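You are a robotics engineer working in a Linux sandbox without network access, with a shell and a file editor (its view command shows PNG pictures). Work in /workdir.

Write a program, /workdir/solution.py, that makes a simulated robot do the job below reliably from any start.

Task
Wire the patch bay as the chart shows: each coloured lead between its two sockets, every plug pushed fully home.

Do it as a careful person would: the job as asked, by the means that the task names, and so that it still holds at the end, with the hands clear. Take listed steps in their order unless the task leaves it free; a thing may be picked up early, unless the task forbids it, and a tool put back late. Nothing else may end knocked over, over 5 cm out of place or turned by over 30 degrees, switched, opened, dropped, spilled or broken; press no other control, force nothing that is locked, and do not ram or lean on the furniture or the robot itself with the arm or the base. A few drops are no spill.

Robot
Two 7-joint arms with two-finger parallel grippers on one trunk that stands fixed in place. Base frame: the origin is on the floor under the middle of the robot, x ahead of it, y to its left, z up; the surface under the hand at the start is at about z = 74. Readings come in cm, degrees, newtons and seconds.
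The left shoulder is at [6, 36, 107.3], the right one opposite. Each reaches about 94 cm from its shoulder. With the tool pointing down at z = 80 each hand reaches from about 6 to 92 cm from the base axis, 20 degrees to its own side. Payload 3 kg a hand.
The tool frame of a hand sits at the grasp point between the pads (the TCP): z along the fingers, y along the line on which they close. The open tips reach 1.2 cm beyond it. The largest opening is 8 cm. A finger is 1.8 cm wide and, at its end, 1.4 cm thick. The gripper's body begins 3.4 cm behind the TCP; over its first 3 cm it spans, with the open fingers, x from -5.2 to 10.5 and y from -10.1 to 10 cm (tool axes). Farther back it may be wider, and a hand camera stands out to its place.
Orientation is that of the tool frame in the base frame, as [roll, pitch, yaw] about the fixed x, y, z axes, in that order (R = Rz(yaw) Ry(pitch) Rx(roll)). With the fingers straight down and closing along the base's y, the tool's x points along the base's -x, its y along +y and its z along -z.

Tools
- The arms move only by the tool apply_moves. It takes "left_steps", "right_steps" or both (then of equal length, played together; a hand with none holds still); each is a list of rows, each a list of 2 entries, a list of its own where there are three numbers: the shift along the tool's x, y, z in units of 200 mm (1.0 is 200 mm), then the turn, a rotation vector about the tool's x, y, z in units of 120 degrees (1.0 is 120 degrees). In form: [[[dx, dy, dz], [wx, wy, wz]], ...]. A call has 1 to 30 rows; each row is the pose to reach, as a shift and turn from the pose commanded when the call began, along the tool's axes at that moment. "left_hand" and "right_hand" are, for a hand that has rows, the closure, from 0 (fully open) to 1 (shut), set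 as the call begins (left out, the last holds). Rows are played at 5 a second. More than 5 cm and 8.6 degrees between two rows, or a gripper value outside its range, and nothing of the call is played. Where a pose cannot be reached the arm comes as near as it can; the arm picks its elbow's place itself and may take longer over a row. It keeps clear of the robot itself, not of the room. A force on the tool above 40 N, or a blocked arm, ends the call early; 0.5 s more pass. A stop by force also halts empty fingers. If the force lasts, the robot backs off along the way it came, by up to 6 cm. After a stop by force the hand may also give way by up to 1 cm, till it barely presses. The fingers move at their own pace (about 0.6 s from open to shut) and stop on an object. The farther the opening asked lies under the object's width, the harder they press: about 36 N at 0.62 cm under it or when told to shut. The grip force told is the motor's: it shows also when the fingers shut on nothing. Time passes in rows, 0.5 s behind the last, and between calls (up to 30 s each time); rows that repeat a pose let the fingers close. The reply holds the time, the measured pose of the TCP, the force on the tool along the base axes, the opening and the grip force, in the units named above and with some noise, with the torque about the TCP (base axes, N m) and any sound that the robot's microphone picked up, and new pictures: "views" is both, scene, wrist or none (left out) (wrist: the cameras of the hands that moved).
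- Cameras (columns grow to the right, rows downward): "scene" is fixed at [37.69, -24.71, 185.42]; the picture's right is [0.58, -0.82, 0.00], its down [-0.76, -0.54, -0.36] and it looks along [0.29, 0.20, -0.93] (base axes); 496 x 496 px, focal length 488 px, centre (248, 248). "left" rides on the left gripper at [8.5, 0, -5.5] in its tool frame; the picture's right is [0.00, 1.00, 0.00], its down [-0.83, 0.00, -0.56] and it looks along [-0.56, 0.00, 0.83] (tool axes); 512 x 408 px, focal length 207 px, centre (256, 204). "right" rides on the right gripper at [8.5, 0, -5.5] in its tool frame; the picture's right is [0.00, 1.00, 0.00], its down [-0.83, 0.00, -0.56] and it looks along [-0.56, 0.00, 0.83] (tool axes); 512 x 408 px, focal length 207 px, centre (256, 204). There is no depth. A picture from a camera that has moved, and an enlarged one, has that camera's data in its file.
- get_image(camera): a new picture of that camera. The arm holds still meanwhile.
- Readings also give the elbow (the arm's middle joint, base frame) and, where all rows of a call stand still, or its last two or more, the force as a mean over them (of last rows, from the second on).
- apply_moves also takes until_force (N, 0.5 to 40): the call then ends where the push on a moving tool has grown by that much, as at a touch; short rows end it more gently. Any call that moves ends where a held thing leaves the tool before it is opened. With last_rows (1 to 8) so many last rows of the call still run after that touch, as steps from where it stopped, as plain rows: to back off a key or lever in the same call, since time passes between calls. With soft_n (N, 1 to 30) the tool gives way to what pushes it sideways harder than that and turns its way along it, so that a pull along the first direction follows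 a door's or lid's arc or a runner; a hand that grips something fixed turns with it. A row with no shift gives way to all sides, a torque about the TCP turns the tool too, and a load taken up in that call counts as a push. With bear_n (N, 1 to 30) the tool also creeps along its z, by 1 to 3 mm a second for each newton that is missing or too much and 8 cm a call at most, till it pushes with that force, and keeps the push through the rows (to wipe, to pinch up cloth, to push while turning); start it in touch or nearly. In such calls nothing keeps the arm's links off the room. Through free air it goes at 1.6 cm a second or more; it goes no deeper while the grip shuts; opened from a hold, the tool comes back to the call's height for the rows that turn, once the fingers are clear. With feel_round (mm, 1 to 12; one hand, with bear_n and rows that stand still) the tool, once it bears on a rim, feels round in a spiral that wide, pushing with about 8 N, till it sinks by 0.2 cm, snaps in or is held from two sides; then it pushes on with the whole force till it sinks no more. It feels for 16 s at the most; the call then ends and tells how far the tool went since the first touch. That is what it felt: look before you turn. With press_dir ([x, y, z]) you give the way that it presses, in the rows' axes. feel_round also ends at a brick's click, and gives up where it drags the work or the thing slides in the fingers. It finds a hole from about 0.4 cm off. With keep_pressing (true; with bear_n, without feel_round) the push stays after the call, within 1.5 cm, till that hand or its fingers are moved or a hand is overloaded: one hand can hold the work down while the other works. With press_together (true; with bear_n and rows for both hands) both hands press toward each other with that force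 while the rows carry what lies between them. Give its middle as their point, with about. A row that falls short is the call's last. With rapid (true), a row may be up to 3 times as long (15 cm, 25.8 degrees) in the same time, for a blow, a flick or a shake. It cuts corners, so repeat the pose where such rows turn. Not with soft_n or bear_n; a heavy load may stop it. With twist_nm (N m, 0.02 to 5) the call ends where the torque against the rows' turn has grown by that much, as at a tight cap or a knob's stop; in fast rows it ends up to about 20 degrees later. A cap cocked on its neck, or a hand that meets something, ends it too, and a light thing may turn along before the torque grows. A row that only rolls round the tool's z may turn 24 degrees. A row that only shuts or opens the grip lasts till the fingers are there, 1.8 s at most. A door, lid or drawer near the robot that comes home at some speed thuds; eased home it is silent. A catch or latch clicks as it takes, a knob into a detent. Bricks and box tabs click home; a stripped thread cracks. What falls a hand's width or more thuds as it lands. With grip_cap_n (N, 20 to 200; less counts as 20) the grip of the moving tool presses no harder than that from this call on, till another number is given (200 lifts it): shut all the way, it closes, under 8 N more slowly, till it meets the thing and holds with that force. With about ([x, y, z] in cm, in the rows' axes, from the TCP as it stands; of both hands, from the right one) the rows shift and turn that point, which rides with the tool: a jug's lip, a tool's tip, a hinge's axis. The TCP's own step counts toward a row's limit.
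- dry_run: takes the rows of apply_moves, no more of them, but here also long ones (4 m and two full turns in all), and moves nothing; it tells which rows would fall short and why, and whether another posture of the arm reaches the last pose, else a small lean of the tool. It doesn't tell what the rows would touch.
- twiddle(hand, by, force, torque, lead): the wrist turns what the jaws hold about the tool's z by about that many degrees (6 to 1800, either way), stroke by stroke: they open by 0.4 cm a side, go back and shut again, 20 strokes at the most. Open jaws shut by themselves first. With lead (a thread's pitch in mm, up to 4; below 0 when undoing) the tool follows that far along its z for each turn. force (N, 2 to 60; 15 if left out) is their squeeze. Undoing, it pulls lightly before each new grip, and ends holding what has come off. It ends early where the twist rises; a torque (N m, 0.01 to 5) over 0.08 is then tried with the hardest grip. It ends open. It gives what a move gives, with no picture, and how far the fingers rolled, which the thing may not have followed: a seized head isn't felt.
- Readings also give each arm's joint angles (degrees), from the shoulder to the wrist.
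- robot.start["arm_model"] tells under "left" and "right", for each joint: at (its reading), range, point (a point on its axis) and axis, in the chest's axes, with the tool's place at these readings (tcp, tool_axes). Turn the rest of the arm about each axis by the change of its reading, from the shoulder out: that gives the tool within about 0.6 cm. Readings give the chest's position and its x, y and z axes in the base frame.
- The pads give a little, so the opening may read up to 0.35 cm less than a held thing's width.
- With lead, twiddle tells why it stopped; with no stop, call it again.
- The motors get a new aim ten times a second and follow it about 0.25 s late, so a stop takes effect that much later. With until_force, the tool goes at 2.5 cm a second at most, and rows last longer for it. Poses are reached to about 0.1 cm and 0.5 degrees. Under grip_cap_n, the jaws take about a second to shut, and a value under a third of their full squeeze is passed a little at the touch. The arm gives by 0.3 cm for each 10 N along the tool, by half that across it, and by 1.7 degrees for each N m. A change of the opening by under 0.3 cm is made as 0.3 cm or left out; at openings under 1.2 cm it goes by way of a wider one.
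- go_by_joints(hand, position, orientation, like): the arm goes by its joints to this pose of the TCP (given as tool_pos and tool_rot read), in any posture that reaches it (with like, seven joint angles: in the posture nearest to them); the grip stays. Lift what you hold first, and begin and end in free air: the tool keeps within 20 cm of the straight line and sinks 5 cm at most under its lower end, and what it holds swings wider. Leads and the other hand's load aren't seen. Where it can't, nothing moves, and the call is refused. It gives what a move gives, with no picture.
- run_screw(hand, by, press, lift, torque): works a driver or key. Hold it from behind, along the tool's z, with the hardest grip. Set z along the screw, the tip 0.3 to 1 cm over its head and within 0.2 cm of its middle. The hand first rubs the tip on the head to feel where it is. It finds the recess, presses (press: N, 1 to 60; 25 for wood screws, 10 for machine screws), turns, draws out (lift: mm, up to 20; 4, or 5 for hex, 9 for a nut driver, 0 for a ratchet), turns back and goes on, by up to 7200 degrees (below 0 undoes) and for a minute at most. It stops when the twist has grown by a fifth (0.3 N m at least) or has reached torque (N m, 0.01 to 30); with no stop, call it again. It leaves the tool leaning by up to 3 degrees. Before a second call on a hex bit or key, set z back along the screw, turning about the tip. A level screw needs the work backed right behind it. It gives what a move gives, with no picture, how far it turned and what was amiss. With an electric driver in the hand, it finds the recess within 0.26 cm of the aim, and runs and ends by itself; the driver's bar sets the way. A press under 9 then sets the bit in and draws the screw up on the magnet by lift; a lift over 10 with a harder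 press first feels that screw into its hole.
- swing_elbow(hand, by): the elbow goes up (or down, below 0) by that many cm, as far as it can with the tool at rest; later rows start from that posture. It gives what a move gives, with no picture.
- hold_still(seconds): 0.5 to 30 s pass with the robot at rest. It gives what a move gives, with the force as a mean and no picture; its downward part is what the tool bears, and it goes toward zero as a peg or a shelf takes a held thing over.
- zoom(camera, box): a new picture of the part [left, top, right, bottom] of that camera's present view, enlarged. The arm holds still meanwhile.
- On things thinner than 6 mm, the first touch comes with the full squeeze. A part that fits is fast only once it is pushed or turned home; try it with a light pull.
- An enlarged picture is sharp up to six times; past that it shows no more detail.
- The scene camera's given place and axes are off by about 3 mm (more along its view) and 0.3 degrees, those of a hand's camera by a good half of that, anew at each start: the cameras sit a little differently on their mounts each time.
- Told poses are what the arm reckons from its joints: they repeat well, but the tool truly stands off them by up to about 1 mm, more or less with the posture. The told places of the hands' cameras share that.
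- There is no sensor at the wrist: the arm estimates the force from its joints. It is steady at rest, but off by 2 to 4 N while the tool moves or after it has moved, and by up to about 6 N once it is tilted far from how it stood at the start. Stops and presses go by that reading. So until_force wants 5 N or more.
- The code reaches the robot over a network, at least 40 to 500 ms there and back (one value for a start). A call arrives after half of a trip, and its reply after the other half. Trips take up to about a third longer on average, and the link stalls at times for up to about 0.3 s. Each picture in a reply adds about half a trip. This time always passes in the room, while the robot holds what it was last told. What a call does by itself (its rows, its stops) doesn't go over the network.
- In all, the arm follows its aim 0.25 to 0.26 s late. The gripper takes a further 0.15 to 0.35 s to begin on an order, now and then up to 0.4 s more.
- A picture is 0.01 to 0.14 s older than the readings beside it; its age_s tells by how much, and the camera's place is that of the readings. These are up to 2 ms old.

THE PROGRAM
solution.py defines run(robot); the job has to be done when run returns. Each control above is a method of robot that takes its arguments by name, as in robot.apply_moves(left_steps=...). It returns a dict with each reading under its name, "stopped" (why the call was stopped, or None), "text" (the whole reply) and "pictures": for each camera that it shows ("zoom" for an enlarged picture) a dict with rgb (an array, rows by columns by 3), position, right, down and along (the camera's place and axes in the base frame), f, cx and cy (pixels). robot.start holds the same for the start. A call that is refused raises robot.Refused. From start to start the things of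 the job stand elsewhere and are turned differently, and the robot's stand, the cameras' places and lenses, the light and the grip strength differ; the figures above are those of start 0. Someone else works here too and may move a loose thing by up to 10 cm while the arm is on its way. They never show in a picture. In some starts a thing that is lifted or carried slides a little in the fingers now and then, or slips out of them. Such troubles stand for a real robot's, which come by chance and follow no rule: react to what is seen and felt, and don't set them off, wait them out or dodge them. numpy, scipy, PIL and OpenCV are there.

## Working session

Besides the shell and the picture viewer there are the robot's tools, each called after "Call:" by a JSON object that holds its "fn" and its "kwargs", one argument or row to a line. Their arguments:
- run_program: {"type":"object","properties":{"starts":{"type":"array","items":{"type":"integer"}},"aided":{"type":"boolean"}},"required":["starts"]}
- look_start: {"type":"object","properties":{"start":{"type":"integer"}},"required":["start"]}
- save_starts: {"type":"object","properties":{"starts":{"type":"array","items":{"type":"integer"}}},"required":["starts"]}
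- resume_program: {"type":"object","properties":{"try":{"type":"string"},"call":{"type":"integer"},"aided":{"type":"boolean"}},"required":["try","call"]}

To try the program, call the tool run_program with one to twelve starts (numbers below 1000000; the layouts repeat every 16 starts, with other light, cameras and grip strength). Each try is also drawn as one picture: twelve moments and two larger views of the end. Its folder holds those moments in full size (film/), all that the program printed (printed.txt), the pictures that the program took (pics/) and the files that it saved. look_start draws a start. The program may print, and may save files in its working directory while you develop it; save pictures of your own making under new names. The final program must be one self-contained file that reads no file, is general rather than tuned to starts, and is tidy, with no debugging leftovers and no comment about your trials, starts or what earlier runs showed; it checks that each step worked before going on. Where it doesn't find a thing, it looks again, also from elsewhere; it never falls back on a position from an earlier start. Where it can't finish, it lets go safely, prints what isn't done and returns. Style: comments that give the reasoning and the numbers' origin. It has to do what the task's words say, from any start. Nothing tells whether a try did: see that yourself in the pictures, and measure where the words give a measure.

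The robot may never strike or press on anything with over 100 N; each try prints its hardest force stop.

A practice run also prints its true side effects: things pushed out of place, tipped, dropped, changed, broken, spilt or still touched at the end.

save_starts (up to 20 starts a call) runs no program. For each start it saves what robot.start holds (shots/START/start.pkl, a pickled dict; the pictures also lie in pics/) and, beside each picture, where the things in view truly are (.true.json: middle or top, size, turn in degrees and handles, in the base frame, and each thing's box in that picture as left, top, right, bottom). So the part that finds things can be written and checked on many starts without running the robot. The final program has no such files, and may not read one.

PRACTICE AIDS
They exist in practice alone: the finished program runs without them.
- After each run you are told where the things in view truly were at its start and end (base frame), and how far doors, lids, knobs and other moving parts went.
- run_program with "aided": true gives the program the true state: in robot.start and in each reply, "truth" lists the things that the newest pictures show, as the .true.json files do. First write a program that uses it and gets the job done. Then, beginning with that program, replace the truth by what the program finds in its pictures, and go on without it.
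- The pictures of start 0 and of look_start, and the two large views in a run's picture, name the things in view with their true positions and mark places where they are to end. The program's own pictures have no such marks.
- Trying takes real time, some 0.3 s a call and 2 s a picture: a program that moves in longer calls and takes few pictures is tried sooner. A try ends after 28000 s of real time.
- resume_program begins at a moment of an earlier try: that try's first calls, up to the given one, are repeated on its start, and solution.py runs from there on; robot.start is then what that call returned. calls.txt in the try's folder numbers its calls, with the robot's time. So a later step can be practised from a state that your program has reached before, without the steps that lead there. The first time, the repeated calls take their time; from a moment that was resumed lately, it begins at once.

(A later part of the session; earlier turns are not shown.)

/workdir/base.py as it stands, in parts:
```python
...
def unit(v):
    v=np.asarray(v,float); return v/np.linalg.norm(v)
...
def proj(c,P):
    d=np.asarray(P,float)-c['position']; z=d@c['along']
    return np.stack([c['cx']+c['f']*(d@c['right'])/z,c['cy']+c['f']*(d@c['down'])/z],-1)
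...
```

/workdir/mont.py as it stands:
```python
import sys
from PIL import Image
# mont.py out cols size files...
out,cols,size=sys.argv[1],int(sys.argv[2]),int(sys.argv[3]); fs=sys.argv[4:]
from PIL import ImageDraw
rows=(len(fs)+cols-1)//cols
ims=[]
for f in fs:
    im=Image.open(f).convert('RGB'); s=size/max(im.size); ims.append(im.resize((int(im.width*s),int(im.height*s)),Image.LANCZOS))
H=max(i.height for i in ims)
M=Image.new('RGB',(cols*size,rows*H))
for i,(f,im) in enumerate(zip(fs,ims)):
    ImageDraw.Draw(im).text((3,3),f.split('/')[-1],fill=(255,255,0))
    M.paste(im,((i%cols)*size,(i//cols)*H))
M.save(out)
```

View /workdir/v/a.png

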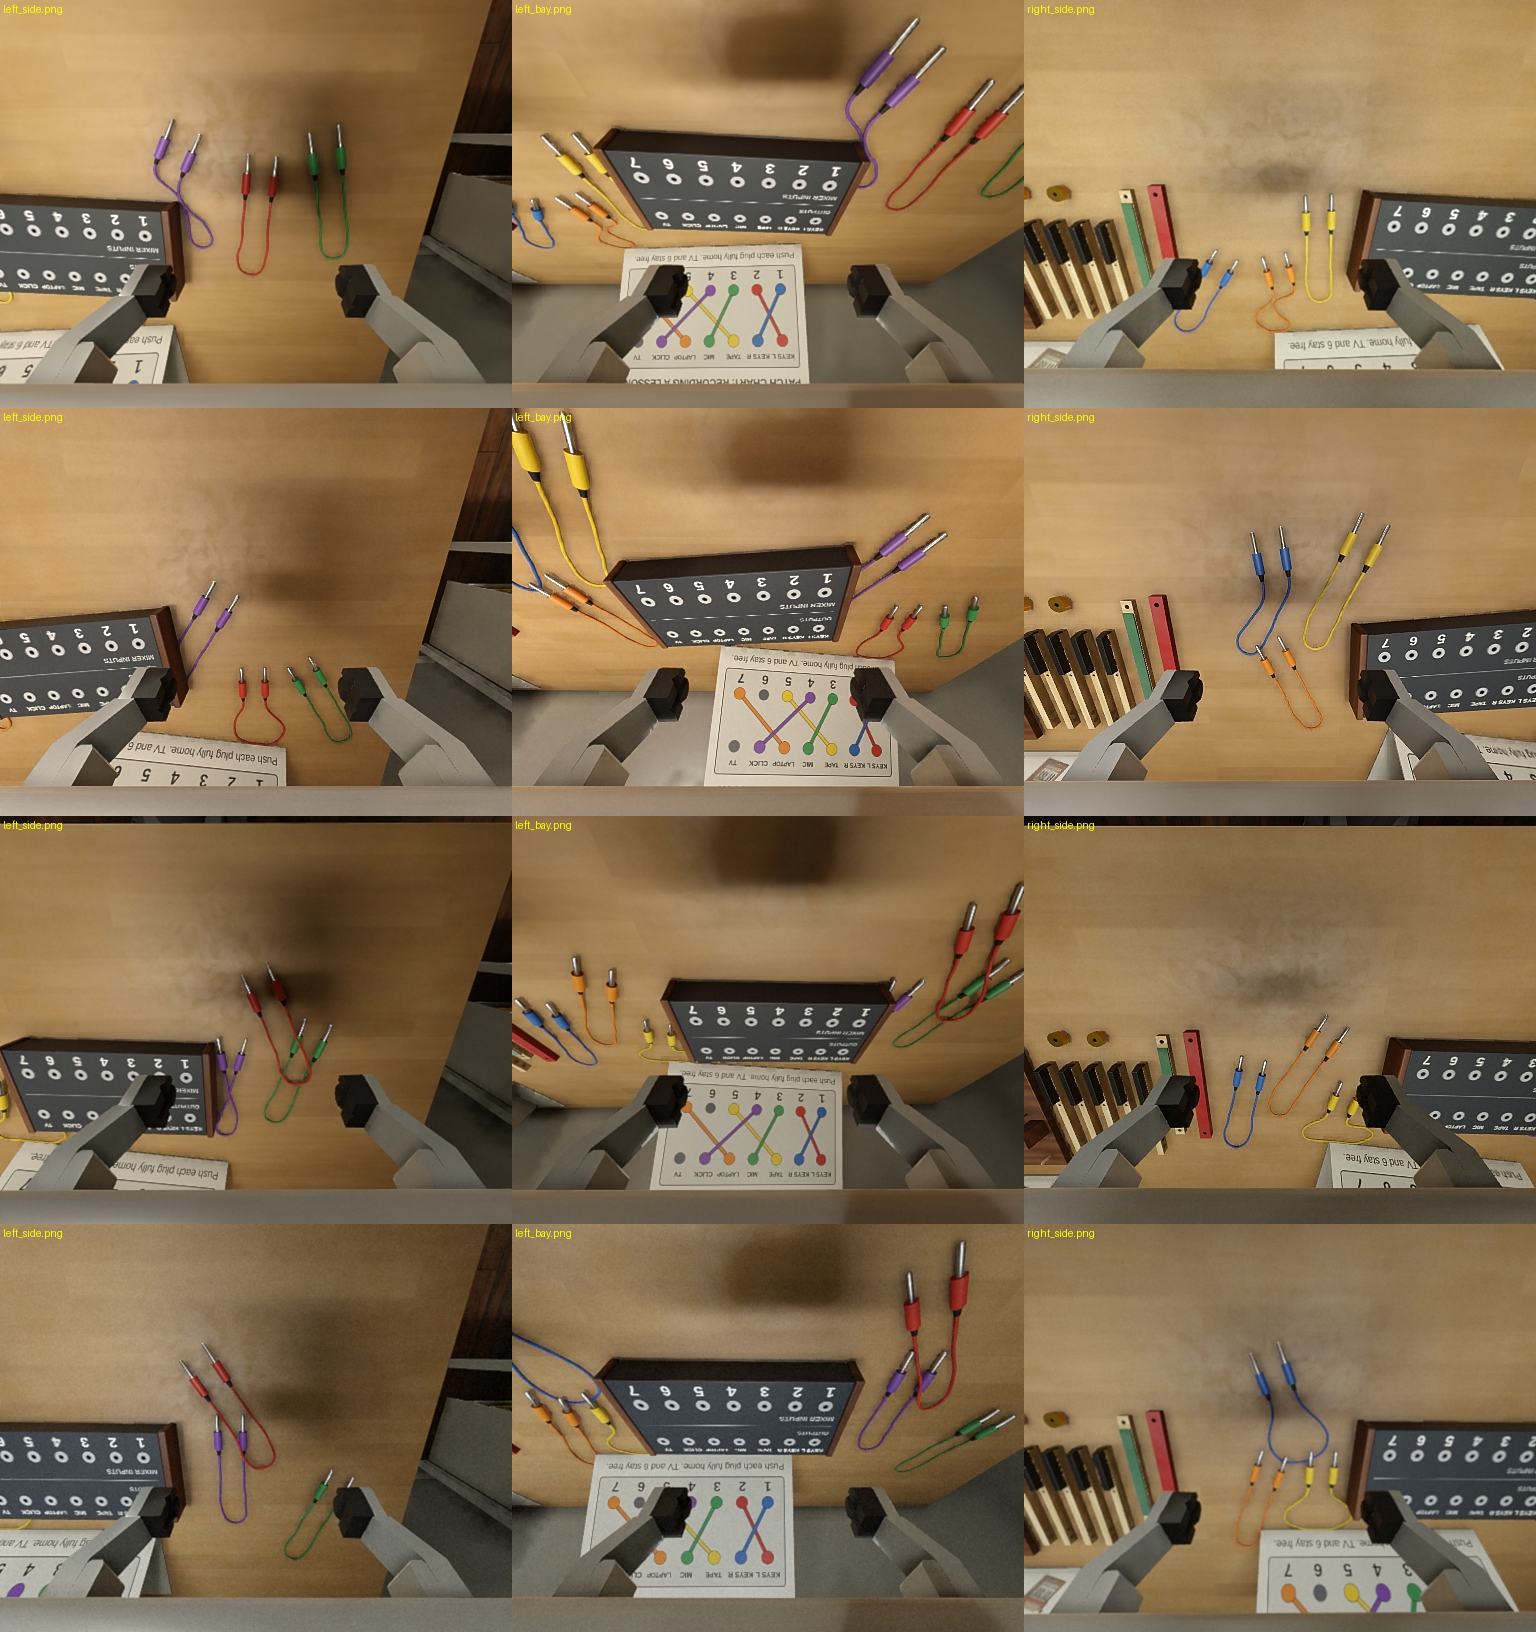

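View /workdir/v/b.png

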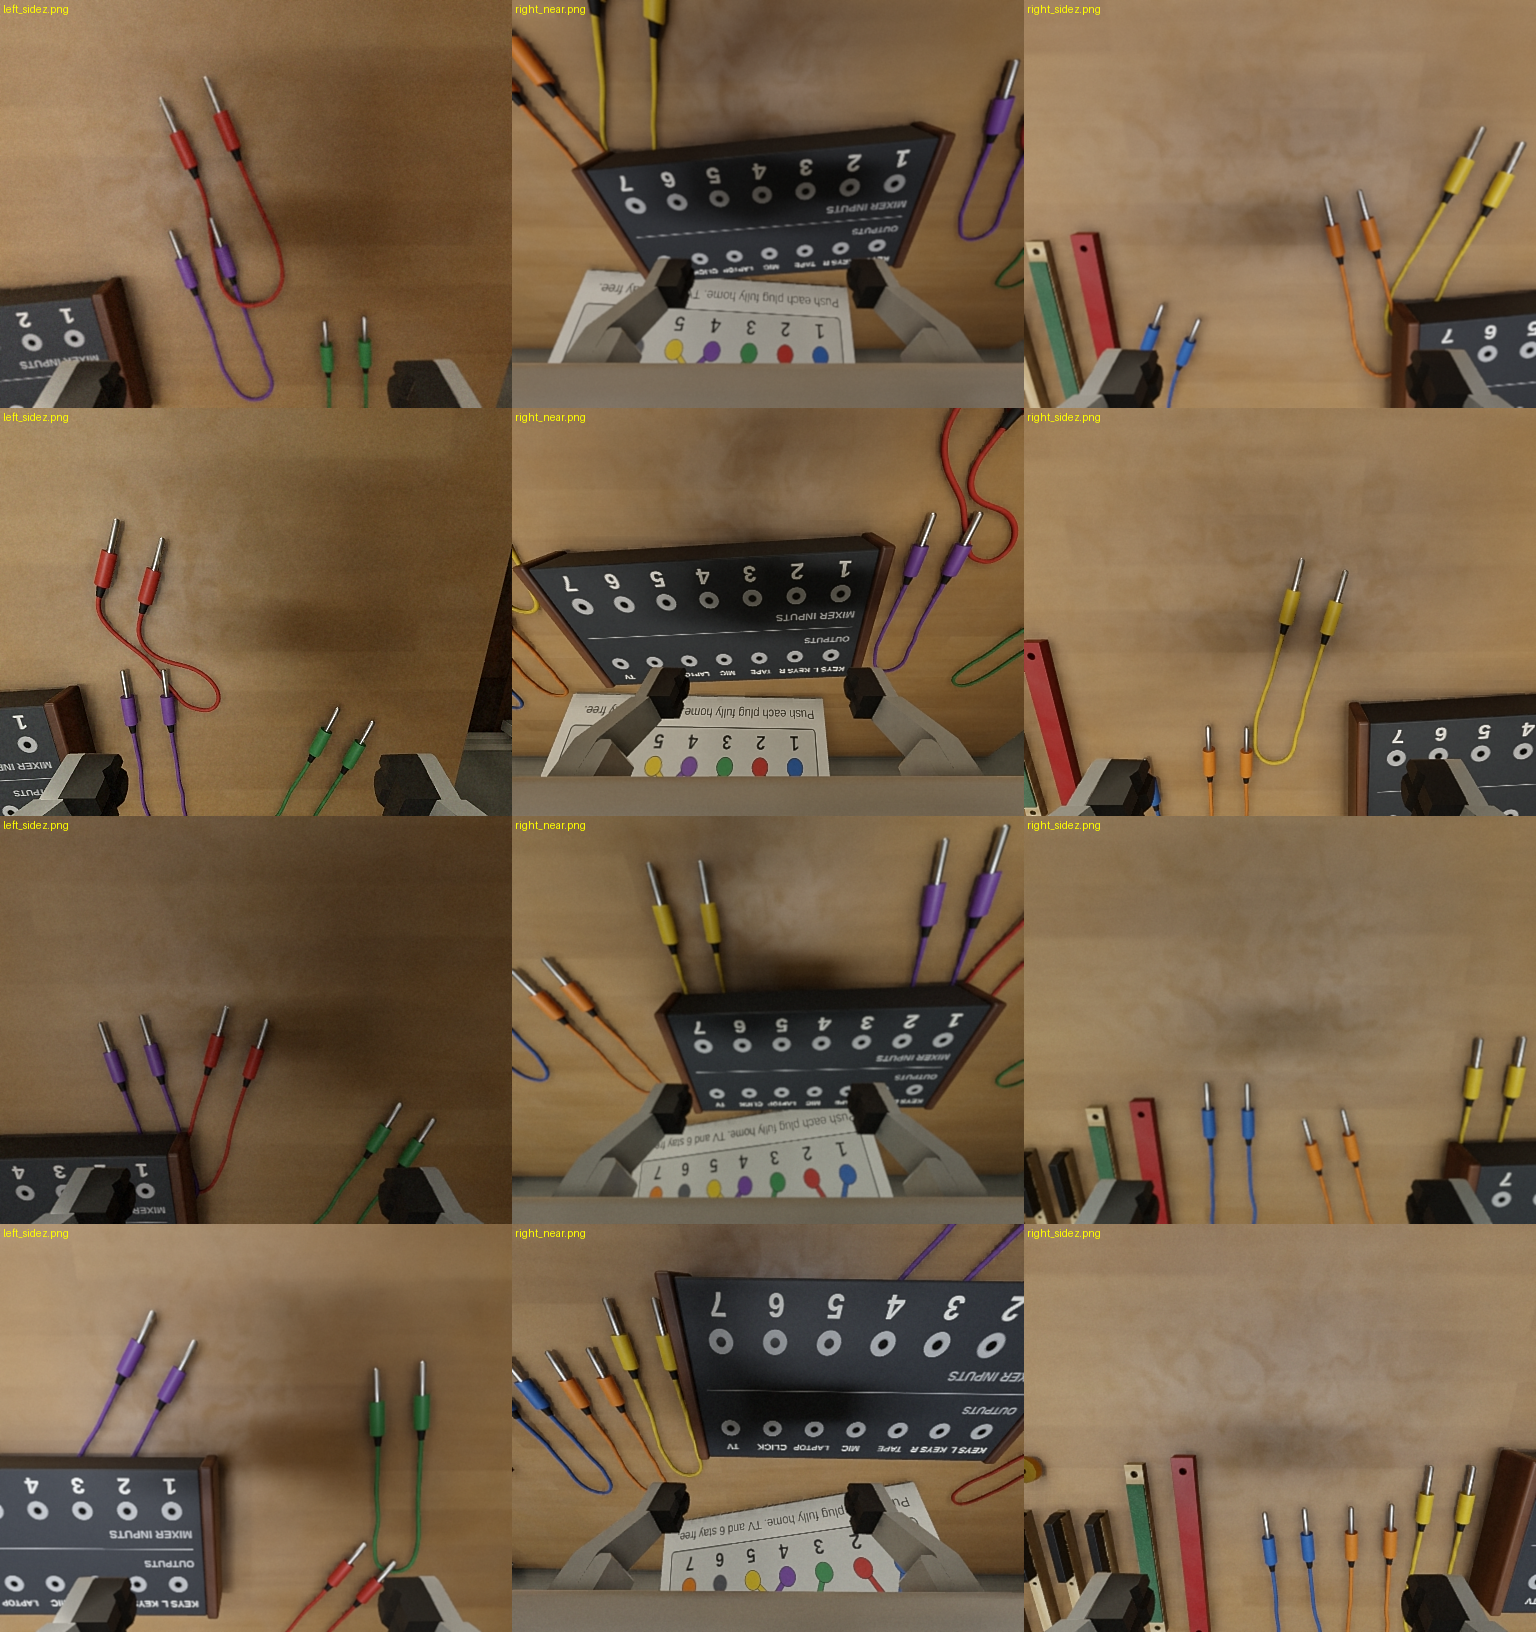

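```bash
cd /workdir; ls shots/0 shots/0/pics; python - <<'E'
import json,glob
for f in sorted(glob.glob('shots/0/pics/*.true.json')):
    d=json.load(open(f)); print(f,type(d))
    for t in (d if isinstance(d,list) else d.get('things',d)): print('  ',t)
E
tail -c 1500 runs/009_start16/printed.txt; ls runs/005_start4 runs/006_start4
```

```text
shots/0:
pics
start.pkl

shots/0/pics:
000_left.json
000_left.png
000_left.true.json
000_right.json
000_right.png
000_right.true.json
000_scene.json
000_scene.png
000_scene.true.json
shots/0/pics/000_left.true.json <class 'dict'>
   {'name': 'red patch lead', 'centre': [63.5, 25.5, 74.3], 'corners': [[69.5, 23.2, 74.2], [70.2, 26.2, 74.2], [55.7, 28.4, 74.7], [55.3, 24.2, 74.7]], 'top_z': 74.7, 'box': [276, 130, 311, 196]}
   {'name': 'red plug', 'centre': [52.3, 28.7, 74.7], 'size': [1.4, 1.4, 7.3], 'yaw': -66.0, 'tilt': 90, 'foot_top_z': [74.0, 75.4], 'box': [308, 88, 322, 132]}
   {'name': 'red plug', 'centre': [51.9, 24.5, 74.7], 'size': [1.4, 1.4, 7.3], 'yaw': -88.0, 'tilt': 90, 'foot_top_z': [74.0, 75.4], 'box': [286, 85, 298, 130]}
   {'name': 'blue patch lead', 'centre': [79.0, -49.1, 74.3], 'corners': [[83.5, -53.7, 74.2], [85.1, -51.3, 74.2], [73.2, -43.2, 74.7], [71.1, -46.8, 74.7]], 'top_z': 74.7, 'box': [0, 207, 8, 242]}
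   {'name': 'blue plug', 'centre': [70.3, -41.4, 74.7], 'size': [1.4, 1.4, 7.3], 'yaw': -20.0, 'tilt': 90, 'foot_top_z': [74.0, 75.4], 'box': [0, 192, 4, 207]}
   {'name': 'blue plug', 'centre': [68.1, -45.0, 74.7], 'size': [1.4, 1.4, 7.3], 'yaw': 50.0, 'tilt': 90, 'foot_top_z': [74.0, 75.4]}
   {'name': 'yellow patch lead', 'centre': [69.8, -24.7, 74.3], 'corners': [[61.9, -27.4, 74.7], [76.7, -25.3, 74.2], [76.5, -22.7, 74.2], [61.6, -23.2, 74.7]], 'top_z': 74.7, 'box': [37, 161, 95, 218]}
   {'name': 'yellow plug', 'centre': [58.2, -23.5, 74.7], 'size': [1.4, 1.4, 7.3], 'yaw': 62.0, 'tilt': 90, 'foot_top_z': [74.0, 75.4], 'box': [32, 124, 57, 161]}
   {'name': 'yellow plug', 'centre': [58.5, -27.7, 74.7], 'size': [1.4, 1.4, 7.3], 'yaw': 83.0, 'tilt': 90, 'foot_top_z': [74.0, 75.4], 'box': [11, 126, 40, 163]}
   {'name': 'green patch lead', 'centre': [59.6, 38.9, 74.3], 'corners': [[52.2, 35.2, 74.7], [66.3, 38.3, 74.2], [66.2, 41.5, 74.2], [51.3, 39.3, 74.7]], 'top_z': 74.7, 'box': [345, 106, 377, 182]}
   {'name': 'green plug', 'centre': [47.9, 38.5, 74.7], 'size': [1.4, 1.4, 7.3], 'yaw': 80.0, 'tilt': 90, 'foot_top_z': [74.0, 75.4], 'box': [372, 57, 383, 107]}
   {'name': 'green plug', 'centre': [48.8, 34.4, 74.7], 'size': [1.4, 1.4, 7.3], 'yaw': -66.0, 'tilt': 90, 'foot_top_z': [74.0, 75.4], 'box': [347, 64, 357, 112]}
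   {'name': 'orange patch lead', 'centre': [79.5, -32.9, 74.3], 'corners': [[83.2, -36.4, 74.2], [84.8, -30.8, 74.2], [72.4, -29.4, 74.7], [73.4, -33.5, 74.7]], 'top_z': 74.7, 'box': [41, 204, 79, 242]}
   {'name': 'orange plug', 'centre': [69.1, -30.2, 74.7], 'size': [1.4, 1.4, 7.3], 'yaw': 97.0, 'tilt': 90, 'foot_top_z': [74.0, 75.4], 'box': [29, 177, 57, 205]}
   {'name': 'orange plug', 'centre': [70.1, -34.3, 74.7], 'size': [1.4, 1.4, 7.3], 'yaw': 98.0, 'tilt': 90, 'foot_top_z': [74.0, 75.4], 'box': [14, 181, 43, 208]}
   {'name': 'purple patch lead', 'centre': [57.7, 14.5, 74.4], 'corners': [[50.1, 10.6, 74.7], [64.5, 15.8, 74.2], [63.9, 18.0, 74.2], [49.6, 10.8, 74.7]], 'top_z': 74.7, 'box': [212, 95, 259, 173]}
shots/0/pics/000_right.true.json <class 'dict'>
   {'name': 'red patch lead', 'centre': [63.5, 25.5, 74.3], 'corners': [[69.5, 23.2, 74.2], [70.2, 26.2, 74.2], [55.7, 28.4, 74.7], [55.3, 24.2, 74.7]], 'top_z': 74.7}
   {'name': 'red plug', 'centre': [52.3, 28.7, 74.7], 'size': [1.4, 1.4, 7.3], 'yaw': -66.0, 'tilt': 90, 'foot_top_z': [74.0, 75.4]}
   {'name': 'red plug', 'centre': [51.9, 24.5, 74.7], 'size': [1.4, 1.4, 7.3], 'yaw': -88.0, 'tilt': 90, 'foot_top_z': [74.0, 75.4]}
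   {'name': 'blue patch lead', 'centre': [79.0, -49.1, 74.3], 'corners': [[83.5, -53.7, 74.2], [85.1, -51.3, 74.2], [73.2, -43.2, 74.7], [71.1, -46.8, 74.7]], 'top_z': 74.7, 'box': [193, 196, 231, 239]}
   {'name': 'blue plug', 'centre': [70.3, -41.4, 74.7], 'size': [1.4, 1.4, 7.3], 'yaw': -20.0, 'tilt': 90, 'foot_top_z': [74.0, 75.4], 'box': [230, 179, 247, 204]}
   {'name': 'blue plug', 'centre': [68.1, -45.0, 74.7], 'size': [1.4, 1.4, 7.3], 'yaw': 50.0, 'tilt': 90, 'foot_top_z': [74.0, 75.4], 'box': [214, 170, 230, 196]}
   {'name': 'yellow patch lead', 'centre': [69.8, -24.7, 74.3], 'corners': [[61.9, -27.4, 74.7], [76.7, -25.3, 74.2], [76.5, -22.7, 74.2], [61.6, -23.2, 74.7]], 'top_z': 74.7, 'box': [298, 157, 325, 215]}
   {'name': 'yellow plug', 'centre': [58.2, -23.5, 74.7], 'size': [1.4, 1.4, 7.3], 'yaw': 62.0, 'tilt': 90, 'foot_top_z': [74.0, 75.4], 'box': [321, 120, 330, 157]}
   {'name': 'yellow plug', 'centre': [58.5, -27.7, 74.7], 'size': [1.4, 1.4, 7.3], 'yaw': 83.0, 'tilt': 90, 'foot_top_z': [74.0, 75.4], 'box': [300, 121, 308, 159]}
   {'name': 'green patch lead', 'centre': [59.6, 38.9, 74.3], 'corners': [[52.2, 35.2, 74.7], [66.3, 38.3, 74.2], [66.2, 41.5, 74.2], [51.3, 39.3, 74.7]], 'top_z': 74.7}
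   {'name': 'green plug', 'centre': [47.9, 38.5, 74.7], 'size': [1.4, 1.4, 7.3], 'yaw': 80.0, 'tilt': 90, 'foot_top_z': [74.0, 75.4]}
   {'name': 'green plug', 'centre': [48.8, 34.4, 74.7], 'size': [1.4, 1.4, 7.3], 'yaw': -66.0, 'tilt': 90, 'foot_top_z': [74.0, 75.4]}
   {'name': 'orange patch lead', 'centre': [79.5, -32.9, 74.3], 'corners': [[83.2, -36.4, 74.2], [84.8, -30.8, 74.2], [72.4, -29.4, 74.7], [73.4, -33.5, 74.7]], 'top_z': 74.7, 'box': [257, 201, 291, 239]}
   {'name': 'orange plug', 'centre': [69.1, -30.2, 74.7], 'size': [1.4, 1.4, 7.3], 'yaw': 97.0, 'tilt': 90, 'foot_top_z': [74.0, 75.4], 'box': [283, 173, 292, 201]}
   {'name': 'orange plug', 'centre': [70.1, -34.3, 74.7], 'size': [1.4, 1.4, 7.3], 'yaw': 98.0, 'tilt': 90, 'foot_top_z': [74.0, 75.4], 'box': [265, 177, 274, 204]}
   {'name': 'purple patch lead', 'centre': [57.7, 14.5, 74.4], 'corners': [[50.1, 10.6, 74.7], [64.5, 15.8, 74.2], [63.9, 18.0, 74.2], [49.6, 10.8, 74.7]], 'top_z': 74.7}
shots/0/pics/000_scene.true.json <class 'dict'>
   {'name': 'red patch lead', 'centre': [63.5, 25.5, 74.3], 'corners': [[69.5, 23.2, 74.2], [70.2, 26.2, 74.2], [55.7, 28.4, 74.7], [55.3, 24.2, 74.7]], 'top_z': 74.7, 'box': [116, 199, 168, 247]}
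   {'name': 'red plug', 'centre': [52.3, 28.7, 74.7], 'size': [1.4, 1.4, 7.3], 'yaw': -66.0, 'tilt': 90, 'foot_top_z': [74.0, 75.4], 'box': [94, 236, 117, 258]}
   {'name': 'red plug', 'centre': [51.9, 24.5, 74.7], 'size': [1.4, 1.4, 7.3], 'yaw': -88.0, 'tilt': 90, 'foot_top_z': [74.0, 75.4], 'box': [106, 246, 129, 269]}
   {'name': 'blue patch lead', 'centre': [79.0, -49.1, 74.3], 'corners': [[83.5, -53.7, 74.2], [85.1, -51.3, 74.2], [73.2, -43.2, 74.7], [71.1, -46.8, 74.7]], 'top_z': 74.7}
   {'name': 'blue plug', 'centre': [70.3, -41.4, 74.7], 'size': [1.4, 1.4, 7.3], 'yaw': -20.0, 'tilt': 90, 'foot_top_z': [74.0, 75.4]}
   {'name': 'blue plug', 'centre': [68.1, -45.0, 74.7], 'size': [1.4, 1.4, 7.3], 'yaw': 50.0, 'tilt': 90, 'foot_top_z': [74.0, 75.4]}
   {'name': 'yellow patch lead', 'centre': [69.8, -24.7, 74.3], 'corners': [[61.9, -27.4, 74.7], [76.7, -25.3, 74.2], [76.5, -22.7, 74.2], [61.6, -23.2, 74.7]], 'top_z': 74.7, 'box': [305, 285, 348, 341]}
   {'name': 'yellow plug', 'centre': [58.2, -23.5, 74.7], 'size': [1.4, 1.4, 7.3], 'yaw': 62.0, 'tilt': 90, 'foot_top_z': [74.0, 75.4], 'box': [289, 336, 306, 365]}
   {'name': 'yellow plug', 'centre': [58.5, -27.7, 74.7], 'size': [1.4, 1.4, 7.3], 'yaw': 83.0, 'tilt': 90, 'foot_top_z': [74.0, 75.4]}
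   {'name': 'green patch lead', 'centre': [59.6, 38.9, 74.3], 'corners': [[52.2, 35.2, 74.7], [66.3, 38.3, 74.2], [66.2, 41.5, 74.2], [51.3, 39.3, 74.7]], 'top_z': 74.7, 'box': [70, 199, 101, 233]}
   {'name': 'green plug', 'centre': [47.9, 38.5, 74.7], 'size': [1.4, 1.4, 7.3], 'yaw': 80.0, 'tilt': 90, 'foot_top_z': [74.0, 75.4], 'box': [55, 226, 72, 252]}
   {'name': 'green plug', 'centre': [48.8, 34.4, 74.7], 'size': [1.4, 1.4, 7.3], 'yaw': -66.0, 'tilt': 90, 'foot_top_z': [74.0, 75.4], 'box': [70, 232, 87, 258]}
   {'name': 'orange patch lead', 'centre': [79.5, -32.9, 74.3], 'corners': [[83.2, -36.4, 74.2], [84.8, -30.8, 74.2], [72.4, -29.4, 74.7], [73.4, -33.5, 74.7]], 'top_z': 74.7, 'box': [351, 276, 402, 321]}
   {'name': 'orange plug', 'centre': [69.1, -30.2, 74.7], 'size': [1.4, 1.4, 7.3], 'yaw': 97.0, 'tilt': 90, 'foot_top_z': [74.0, 75.4], 'box': [344, 314, 354, 330]}
   {'name': 'orange plug', 'centre': [70.1, -34.3, 74.7], 'size': [1.4, 1.4, 7.3], 'yaw': 98.0, 'tilt': 90, 'foot_top_z': [74.0, 75.4], 'box': [362, 320, 371, 338]}
   {'name': 'purple patch lead', 'centre': [57.7, 14.5, 74.4], 'corners': [[50.1, 10.6, 74.7], [64.5, 15.8, 74.2], [63.9, 18.0, 74.2], [49.6, 10.8, 74.7]], 'top_z': 74.7, 'box': [149, 234, 180, 297]}
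 t 1.4 pos [52.01, 26.0, 98.96] rot [-179.8, -14.9, 179.8] F [1.2, -1.1, -2.0] M [0.36, 0.15, 0.03] w 8.0 g 0.0 q [10.8, 0.7, 0.4, 128.0, 3.3, 65.9, 9.3]
 t 1.4 pos [52.02, -32.02, 98.96] rot [-180.0, -14.9, -180.0] F [-1.0, 1.5, 0.7] M [-0.04, -0.13, 0.15] w 8.0 g 0.1 q [-0.1, -0.6, 4.6, 129.5, 1.3, 65.9, 3.9]
16.17908763885498
runs/005_start4:
calls.txt
film
film.png
p0.pkl
p0.png
p1.pkl
p1.png
pics
printed.txt
qa.pkl
qa.png
qb.pkl
qb.png
qc.pkl
qc.png
qd.pkl
qd.png
qe.pkl
qe.png
qf.pkl
qf.png
r0.pkl
r0.png
r1.pkl
r1.png
r2.pkl
r2.png
solution.py

runs/006_start4:
calls.txt
film
film.png
pics
printed.txt
r1.pkl
r1.png
r2.pkl
r2.png
r3.pkl
r3.png
r4.pkl
r4.png
r5.pkl
r5.png
solution.py
```

```bash
cd /workdir; python mont.py v/a.png 3 512 $(ls runs/005_start4/[pqr]*.png); cat e4.py | head -60
```

```text
def run(robot):
    b=Bot(robot)
    t=time.time()
    S=np.array([63.23,0.5,79.02])
    mv(b,{'right':[(S+[0,0,5.42+.6],DOWN)]},step=1.5,hold=2); b.show('right')
    b.pic('right','r1',[176,170,336,330])
    for k in range(10):
        p,R=b.pose('right')
        r=mv(b,{'right':[(np.r_[S[:2],p[2]-.5],DOWN)]},step=.25,hold=2,until_force=15); b.show('right'); print([l for l in r['text'].split('\n') if not l.startswith(('left','right_','chest','time'))])
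        if r['stopped']: break
    b.pic('right','r2',[176,170,336,330]); print(tr(b,'green'))
    r=b.upd(robot.apply_moves(right_steps=[[[0,0,0],[0,0,0]]]*8,bear_n=20)); b.show('right'); print(r['text'])
    b.pic('right','r3',[176,170,336,330]); print(tr(b,'green'))
    b.grip('right',2.4); b.show('right')
    p,R=b.pose('right')
    mv(b,{'right':[(p+[0,0,12],DOWN)]},step=2); b.show('right')
    b.pic('right','r4'); print(tr(b,'green'))
    b.pic('scene','r5')
    print(time.time()-t)
```

View /workdir/v/a.png

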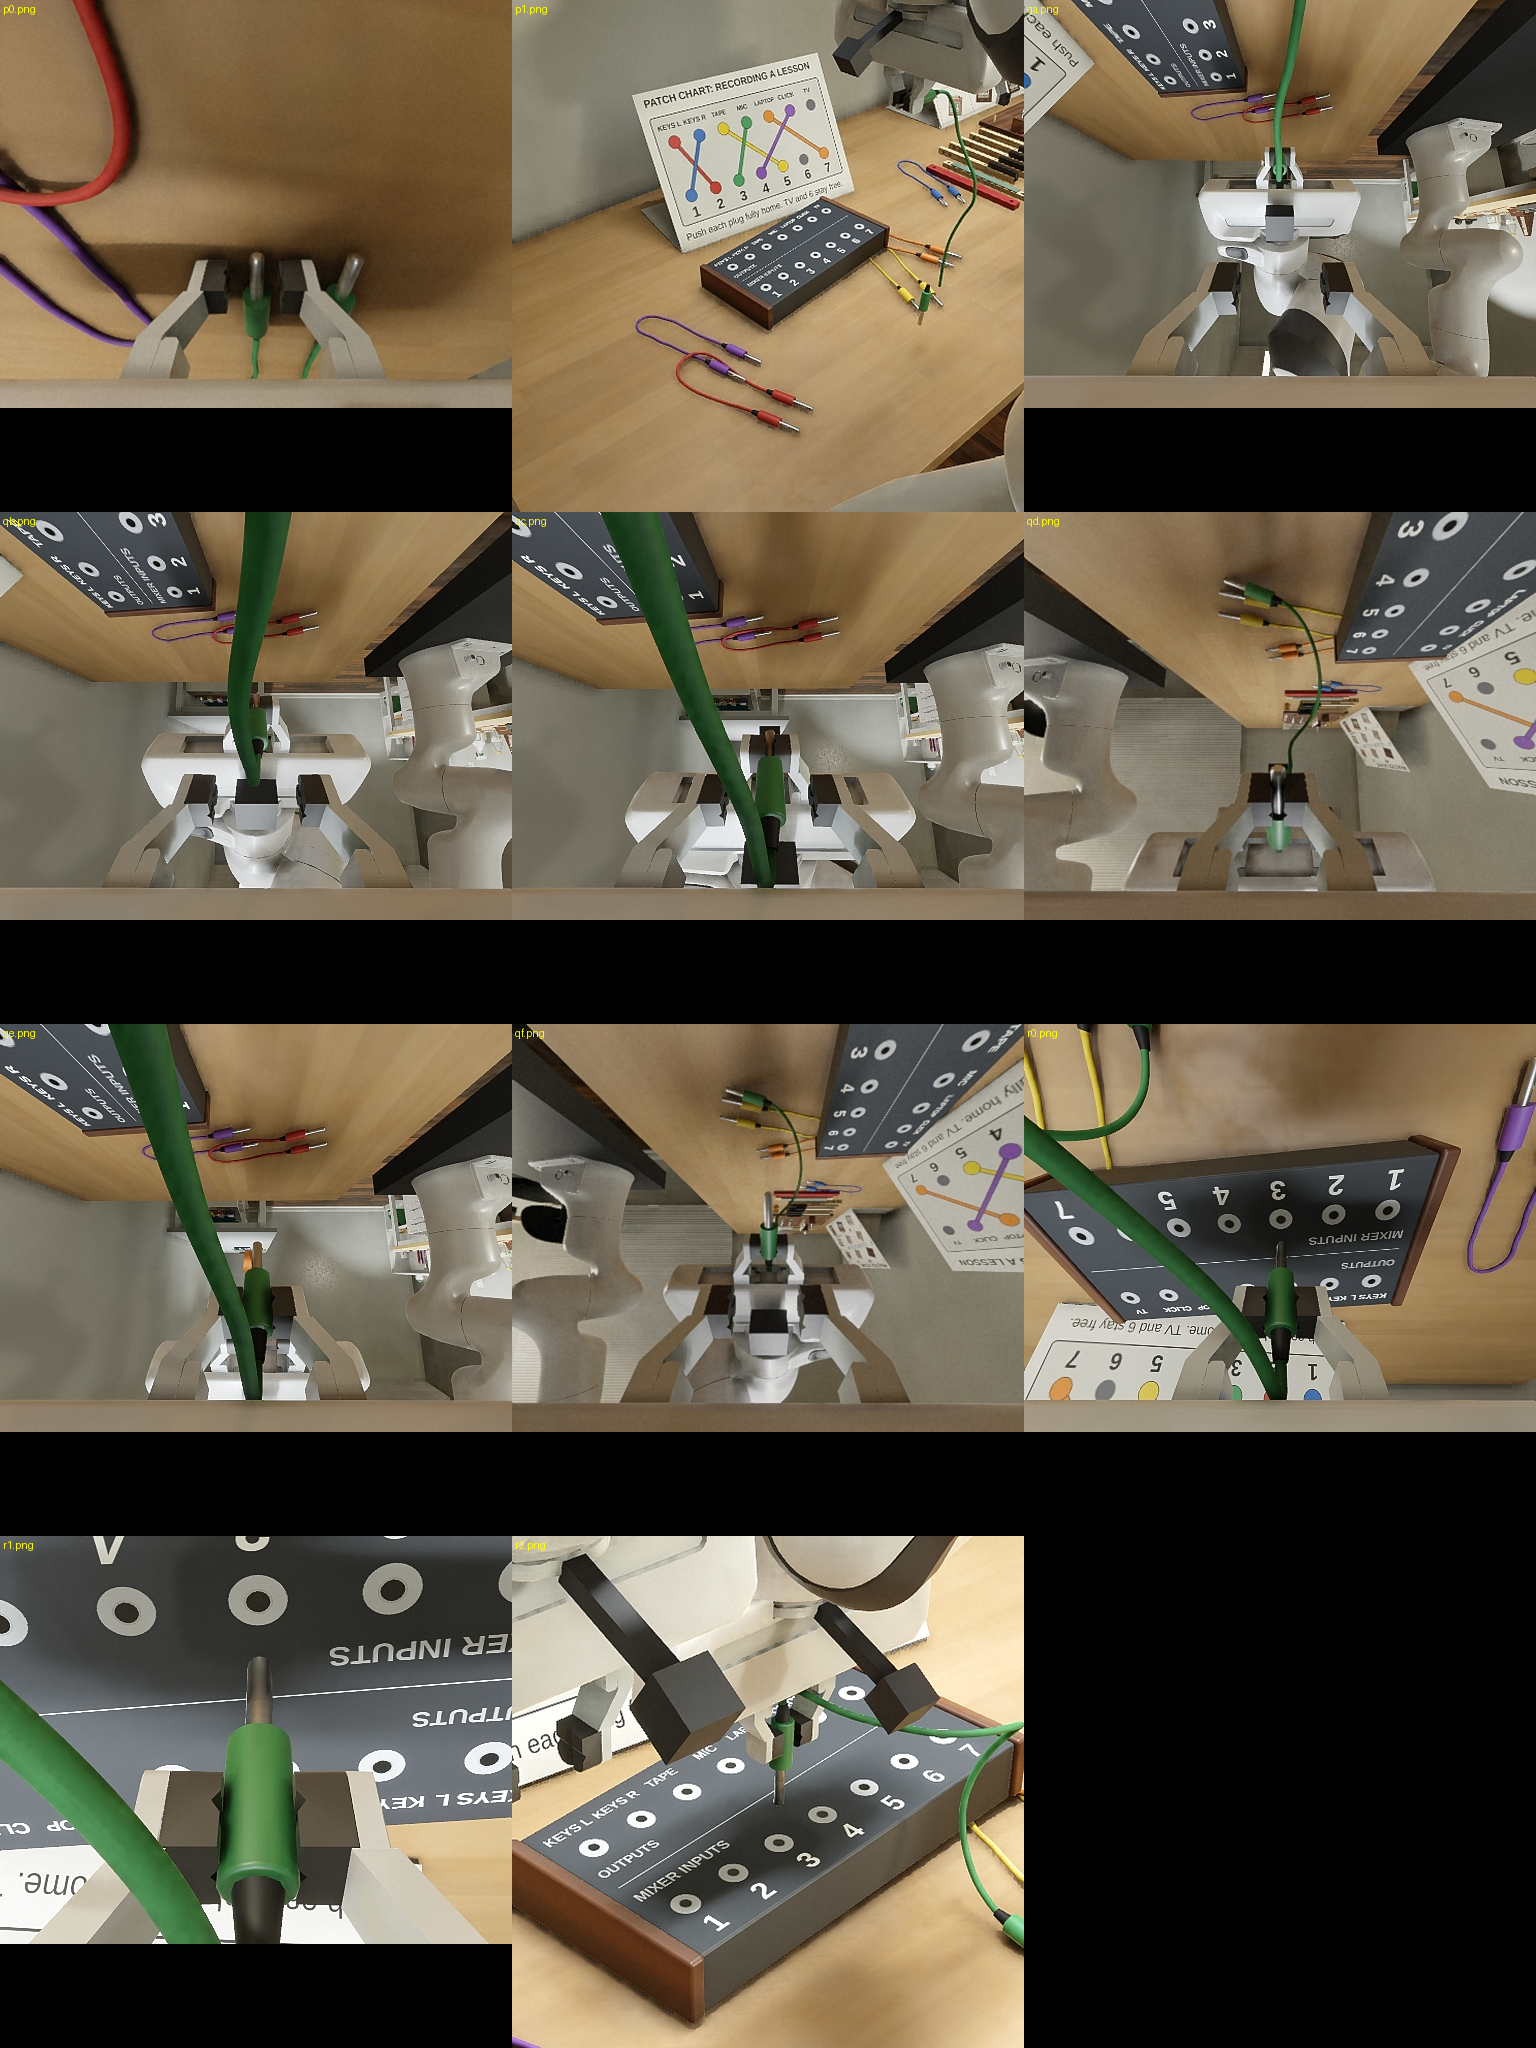

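```bash
cd /workdir; cat > c1.py <<'E'
import pickle,json,glob,numpy as np,cv2
from base import *
import matplotlib
E
python -c "import matplotlib" ; cat > c1.py <<'E'
import pickle,json,glob,numpy as np,cv2
from base import *
def truth(k):
    T={}
    for f in glob.glob(f'shots/{k}/pics/*.true.json'):
        d=json.load(open(f))
        for t in d['things']: T[(t['name'],tuple(t['centre']))]=t
    return list(T.values())
if __name__=='__main__':
  for s in range(16,28):
    T=truth(s-16)
    for nm in ('left_side','right_side'):
        c=pickle.load(open(f'runs/009_start{s}/{nm}.pkl','rb')); im=c['rgb'].astype(float)
        wood=np.median(im[20:240,100:400].reshape(-1,3),0); palm=np.median(im[392:404,100:400].reshape(-1,3),0)
        out=[]
        seen=set()
        for t in T:
            if not t['name'].endswith('plug') or t['name'] in seen: continue
            lead=[l for l in T if l['name']==t['name'].replace('plug','patch lead')][0]
            C=np.array(t['centre']); e=min(np.array(lead['corners']),key=lambda q:abs(np.linalg.norm(q-C)-3.4)); a=unit(C-e)
            u,v=proj(c,C-a*.9)
            if (nm=='left_side')!=(C[1]>-5) or v>260: continue
            seen.add(t['name'])
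            px=im[int(v)-2:int(v)+3,int(u)-1:int(u)+2].reshape(-1,3).mean(0)
            out.append(f"{t['name'][:3]} {px.astype(int)}")
        print(s,nm[0],'wood',wood.astype(int),'palm',palm.astype(int),*out)
E
python c1.py
```

```text
16 l wood [149 116  80] palm [148 135 116] red [106  31  22] gre [43 84 42]
16 r wood [182 154 109] palm [130 120 101] yel [232 211  78]
17 l wood [148 113  76] palm [151 138 122]
17 r wood [170 137  99] palm [132 120 107] blu [ 87 117 166] yel [202 174  68] ora [225 140  52]
18 l wood [115  88  56] palm [107 100  87] red [65 14  9] gre [ 62 110  64]
18 r wood [139 113  79] palm [81 72 58] ora [193 127  60]
19 l wood [118  95  70] palm [127 125 115] red [134  46  38]
19 r wood [139 117  89] palm [105  96  80] blu [ 62  91 138] yel [138 115  67] ora [198 128  51]
20 l wood [116  88  60] palm [128 113  97] red [134  48  40] gre [46 98 51]
20 r wood [142 114  85] palm [120 111  99] blu [ 52  92 155] yel [175 150  53] ora [163  96  47]
21 l wood [132 103  67] palm [161 155 137] red [155  58  44] gre [ 60 113  61]
21 r wood [147 117  82] palm [116 106  90] yel [160 133  44]
22 l wood [104  80  55] palm [112 109 100] red [116  38  29] gre [39 77 42]
22 r wood [124 102  74] palm [89 86 75] blu [ 51  87 137] yel [163 142  40] ora [171 107  41]
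23 l wood [117  93  71] palm [142 136 126] red [153  55  48] gre [48 92 57]
23 r wood [150 125  97] palm [121 115 103] blu [ 55 100 168] yel [202 178  56] ora [198 123  48]
24 l wood [103  80  58] palm [100  92  85] gre [20 46 22]
24 r wood [146 120  91] palm [101  91  73] yel [203 179  51] ora [167  98  41]
25 l wood [110  87  57] palm [136 131 117] red [126  36  26] gre [47 92 51]
25 r wood [148 116  77] palm [133 122 104] blu [ 42  73 123] yel [171 144  44] ora [176  98  37]
26 l wood [119  92  62] palm [133 127 113] red [138  40  28] gre [35 73 36]
26 r wood [136 102  68] palm [106  93  77] blu [ 56  76 114] yel [164 134  49] ora [189 109  37]
27 l wood [151 112  81] palm [149 130 114] red [171  65  57] gre [ 67 120  71]
27 r wood [165 141 113] palm [115 106  93] blu [ 72 102 156] yel [187 169  84] ora [195 133  78]Traceback (most recent call last):
  File "<string>", line 1, in <module>
    import matplotlib
ModuleNotFoundError: No module named 'matplotlib'
```

```bash
cd /workdir; cat > c2.py <<'E'
import pickle,numpy as np,cv2
from PIL import Image
fs=['runs/009_start22/right_near','runs/009_start20/right_sidez','runs/009_start18/right_side','runs/005_start4/p0']
rows=[]
for f in fs:
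    im=pickle.load(open(f+'.pkl','rb'))['rgb']
    x=np.log(cv2.GaussianBlur(im.astype(np.float32),(0,0),.8)+8)
    r=x[...,0]-x[...,1]; b=x[...,2]-x[...,1]
    cm=lambda v,lo,hi: cv2.applyColorMap(np.clip((v-lo)/(hi-lo)*255,0,255).astype(np.uint8),cv2.COLORMAP_TURBO)[...,::-1]
    rows.append(np.hstack([im,cm(r,-.2,.8),cm(b,-1.3,.2)]))
Image.fromarray(np.vstack(rows)).save('v/a.png')
E
python c2.py
```

```text
(no output)
```

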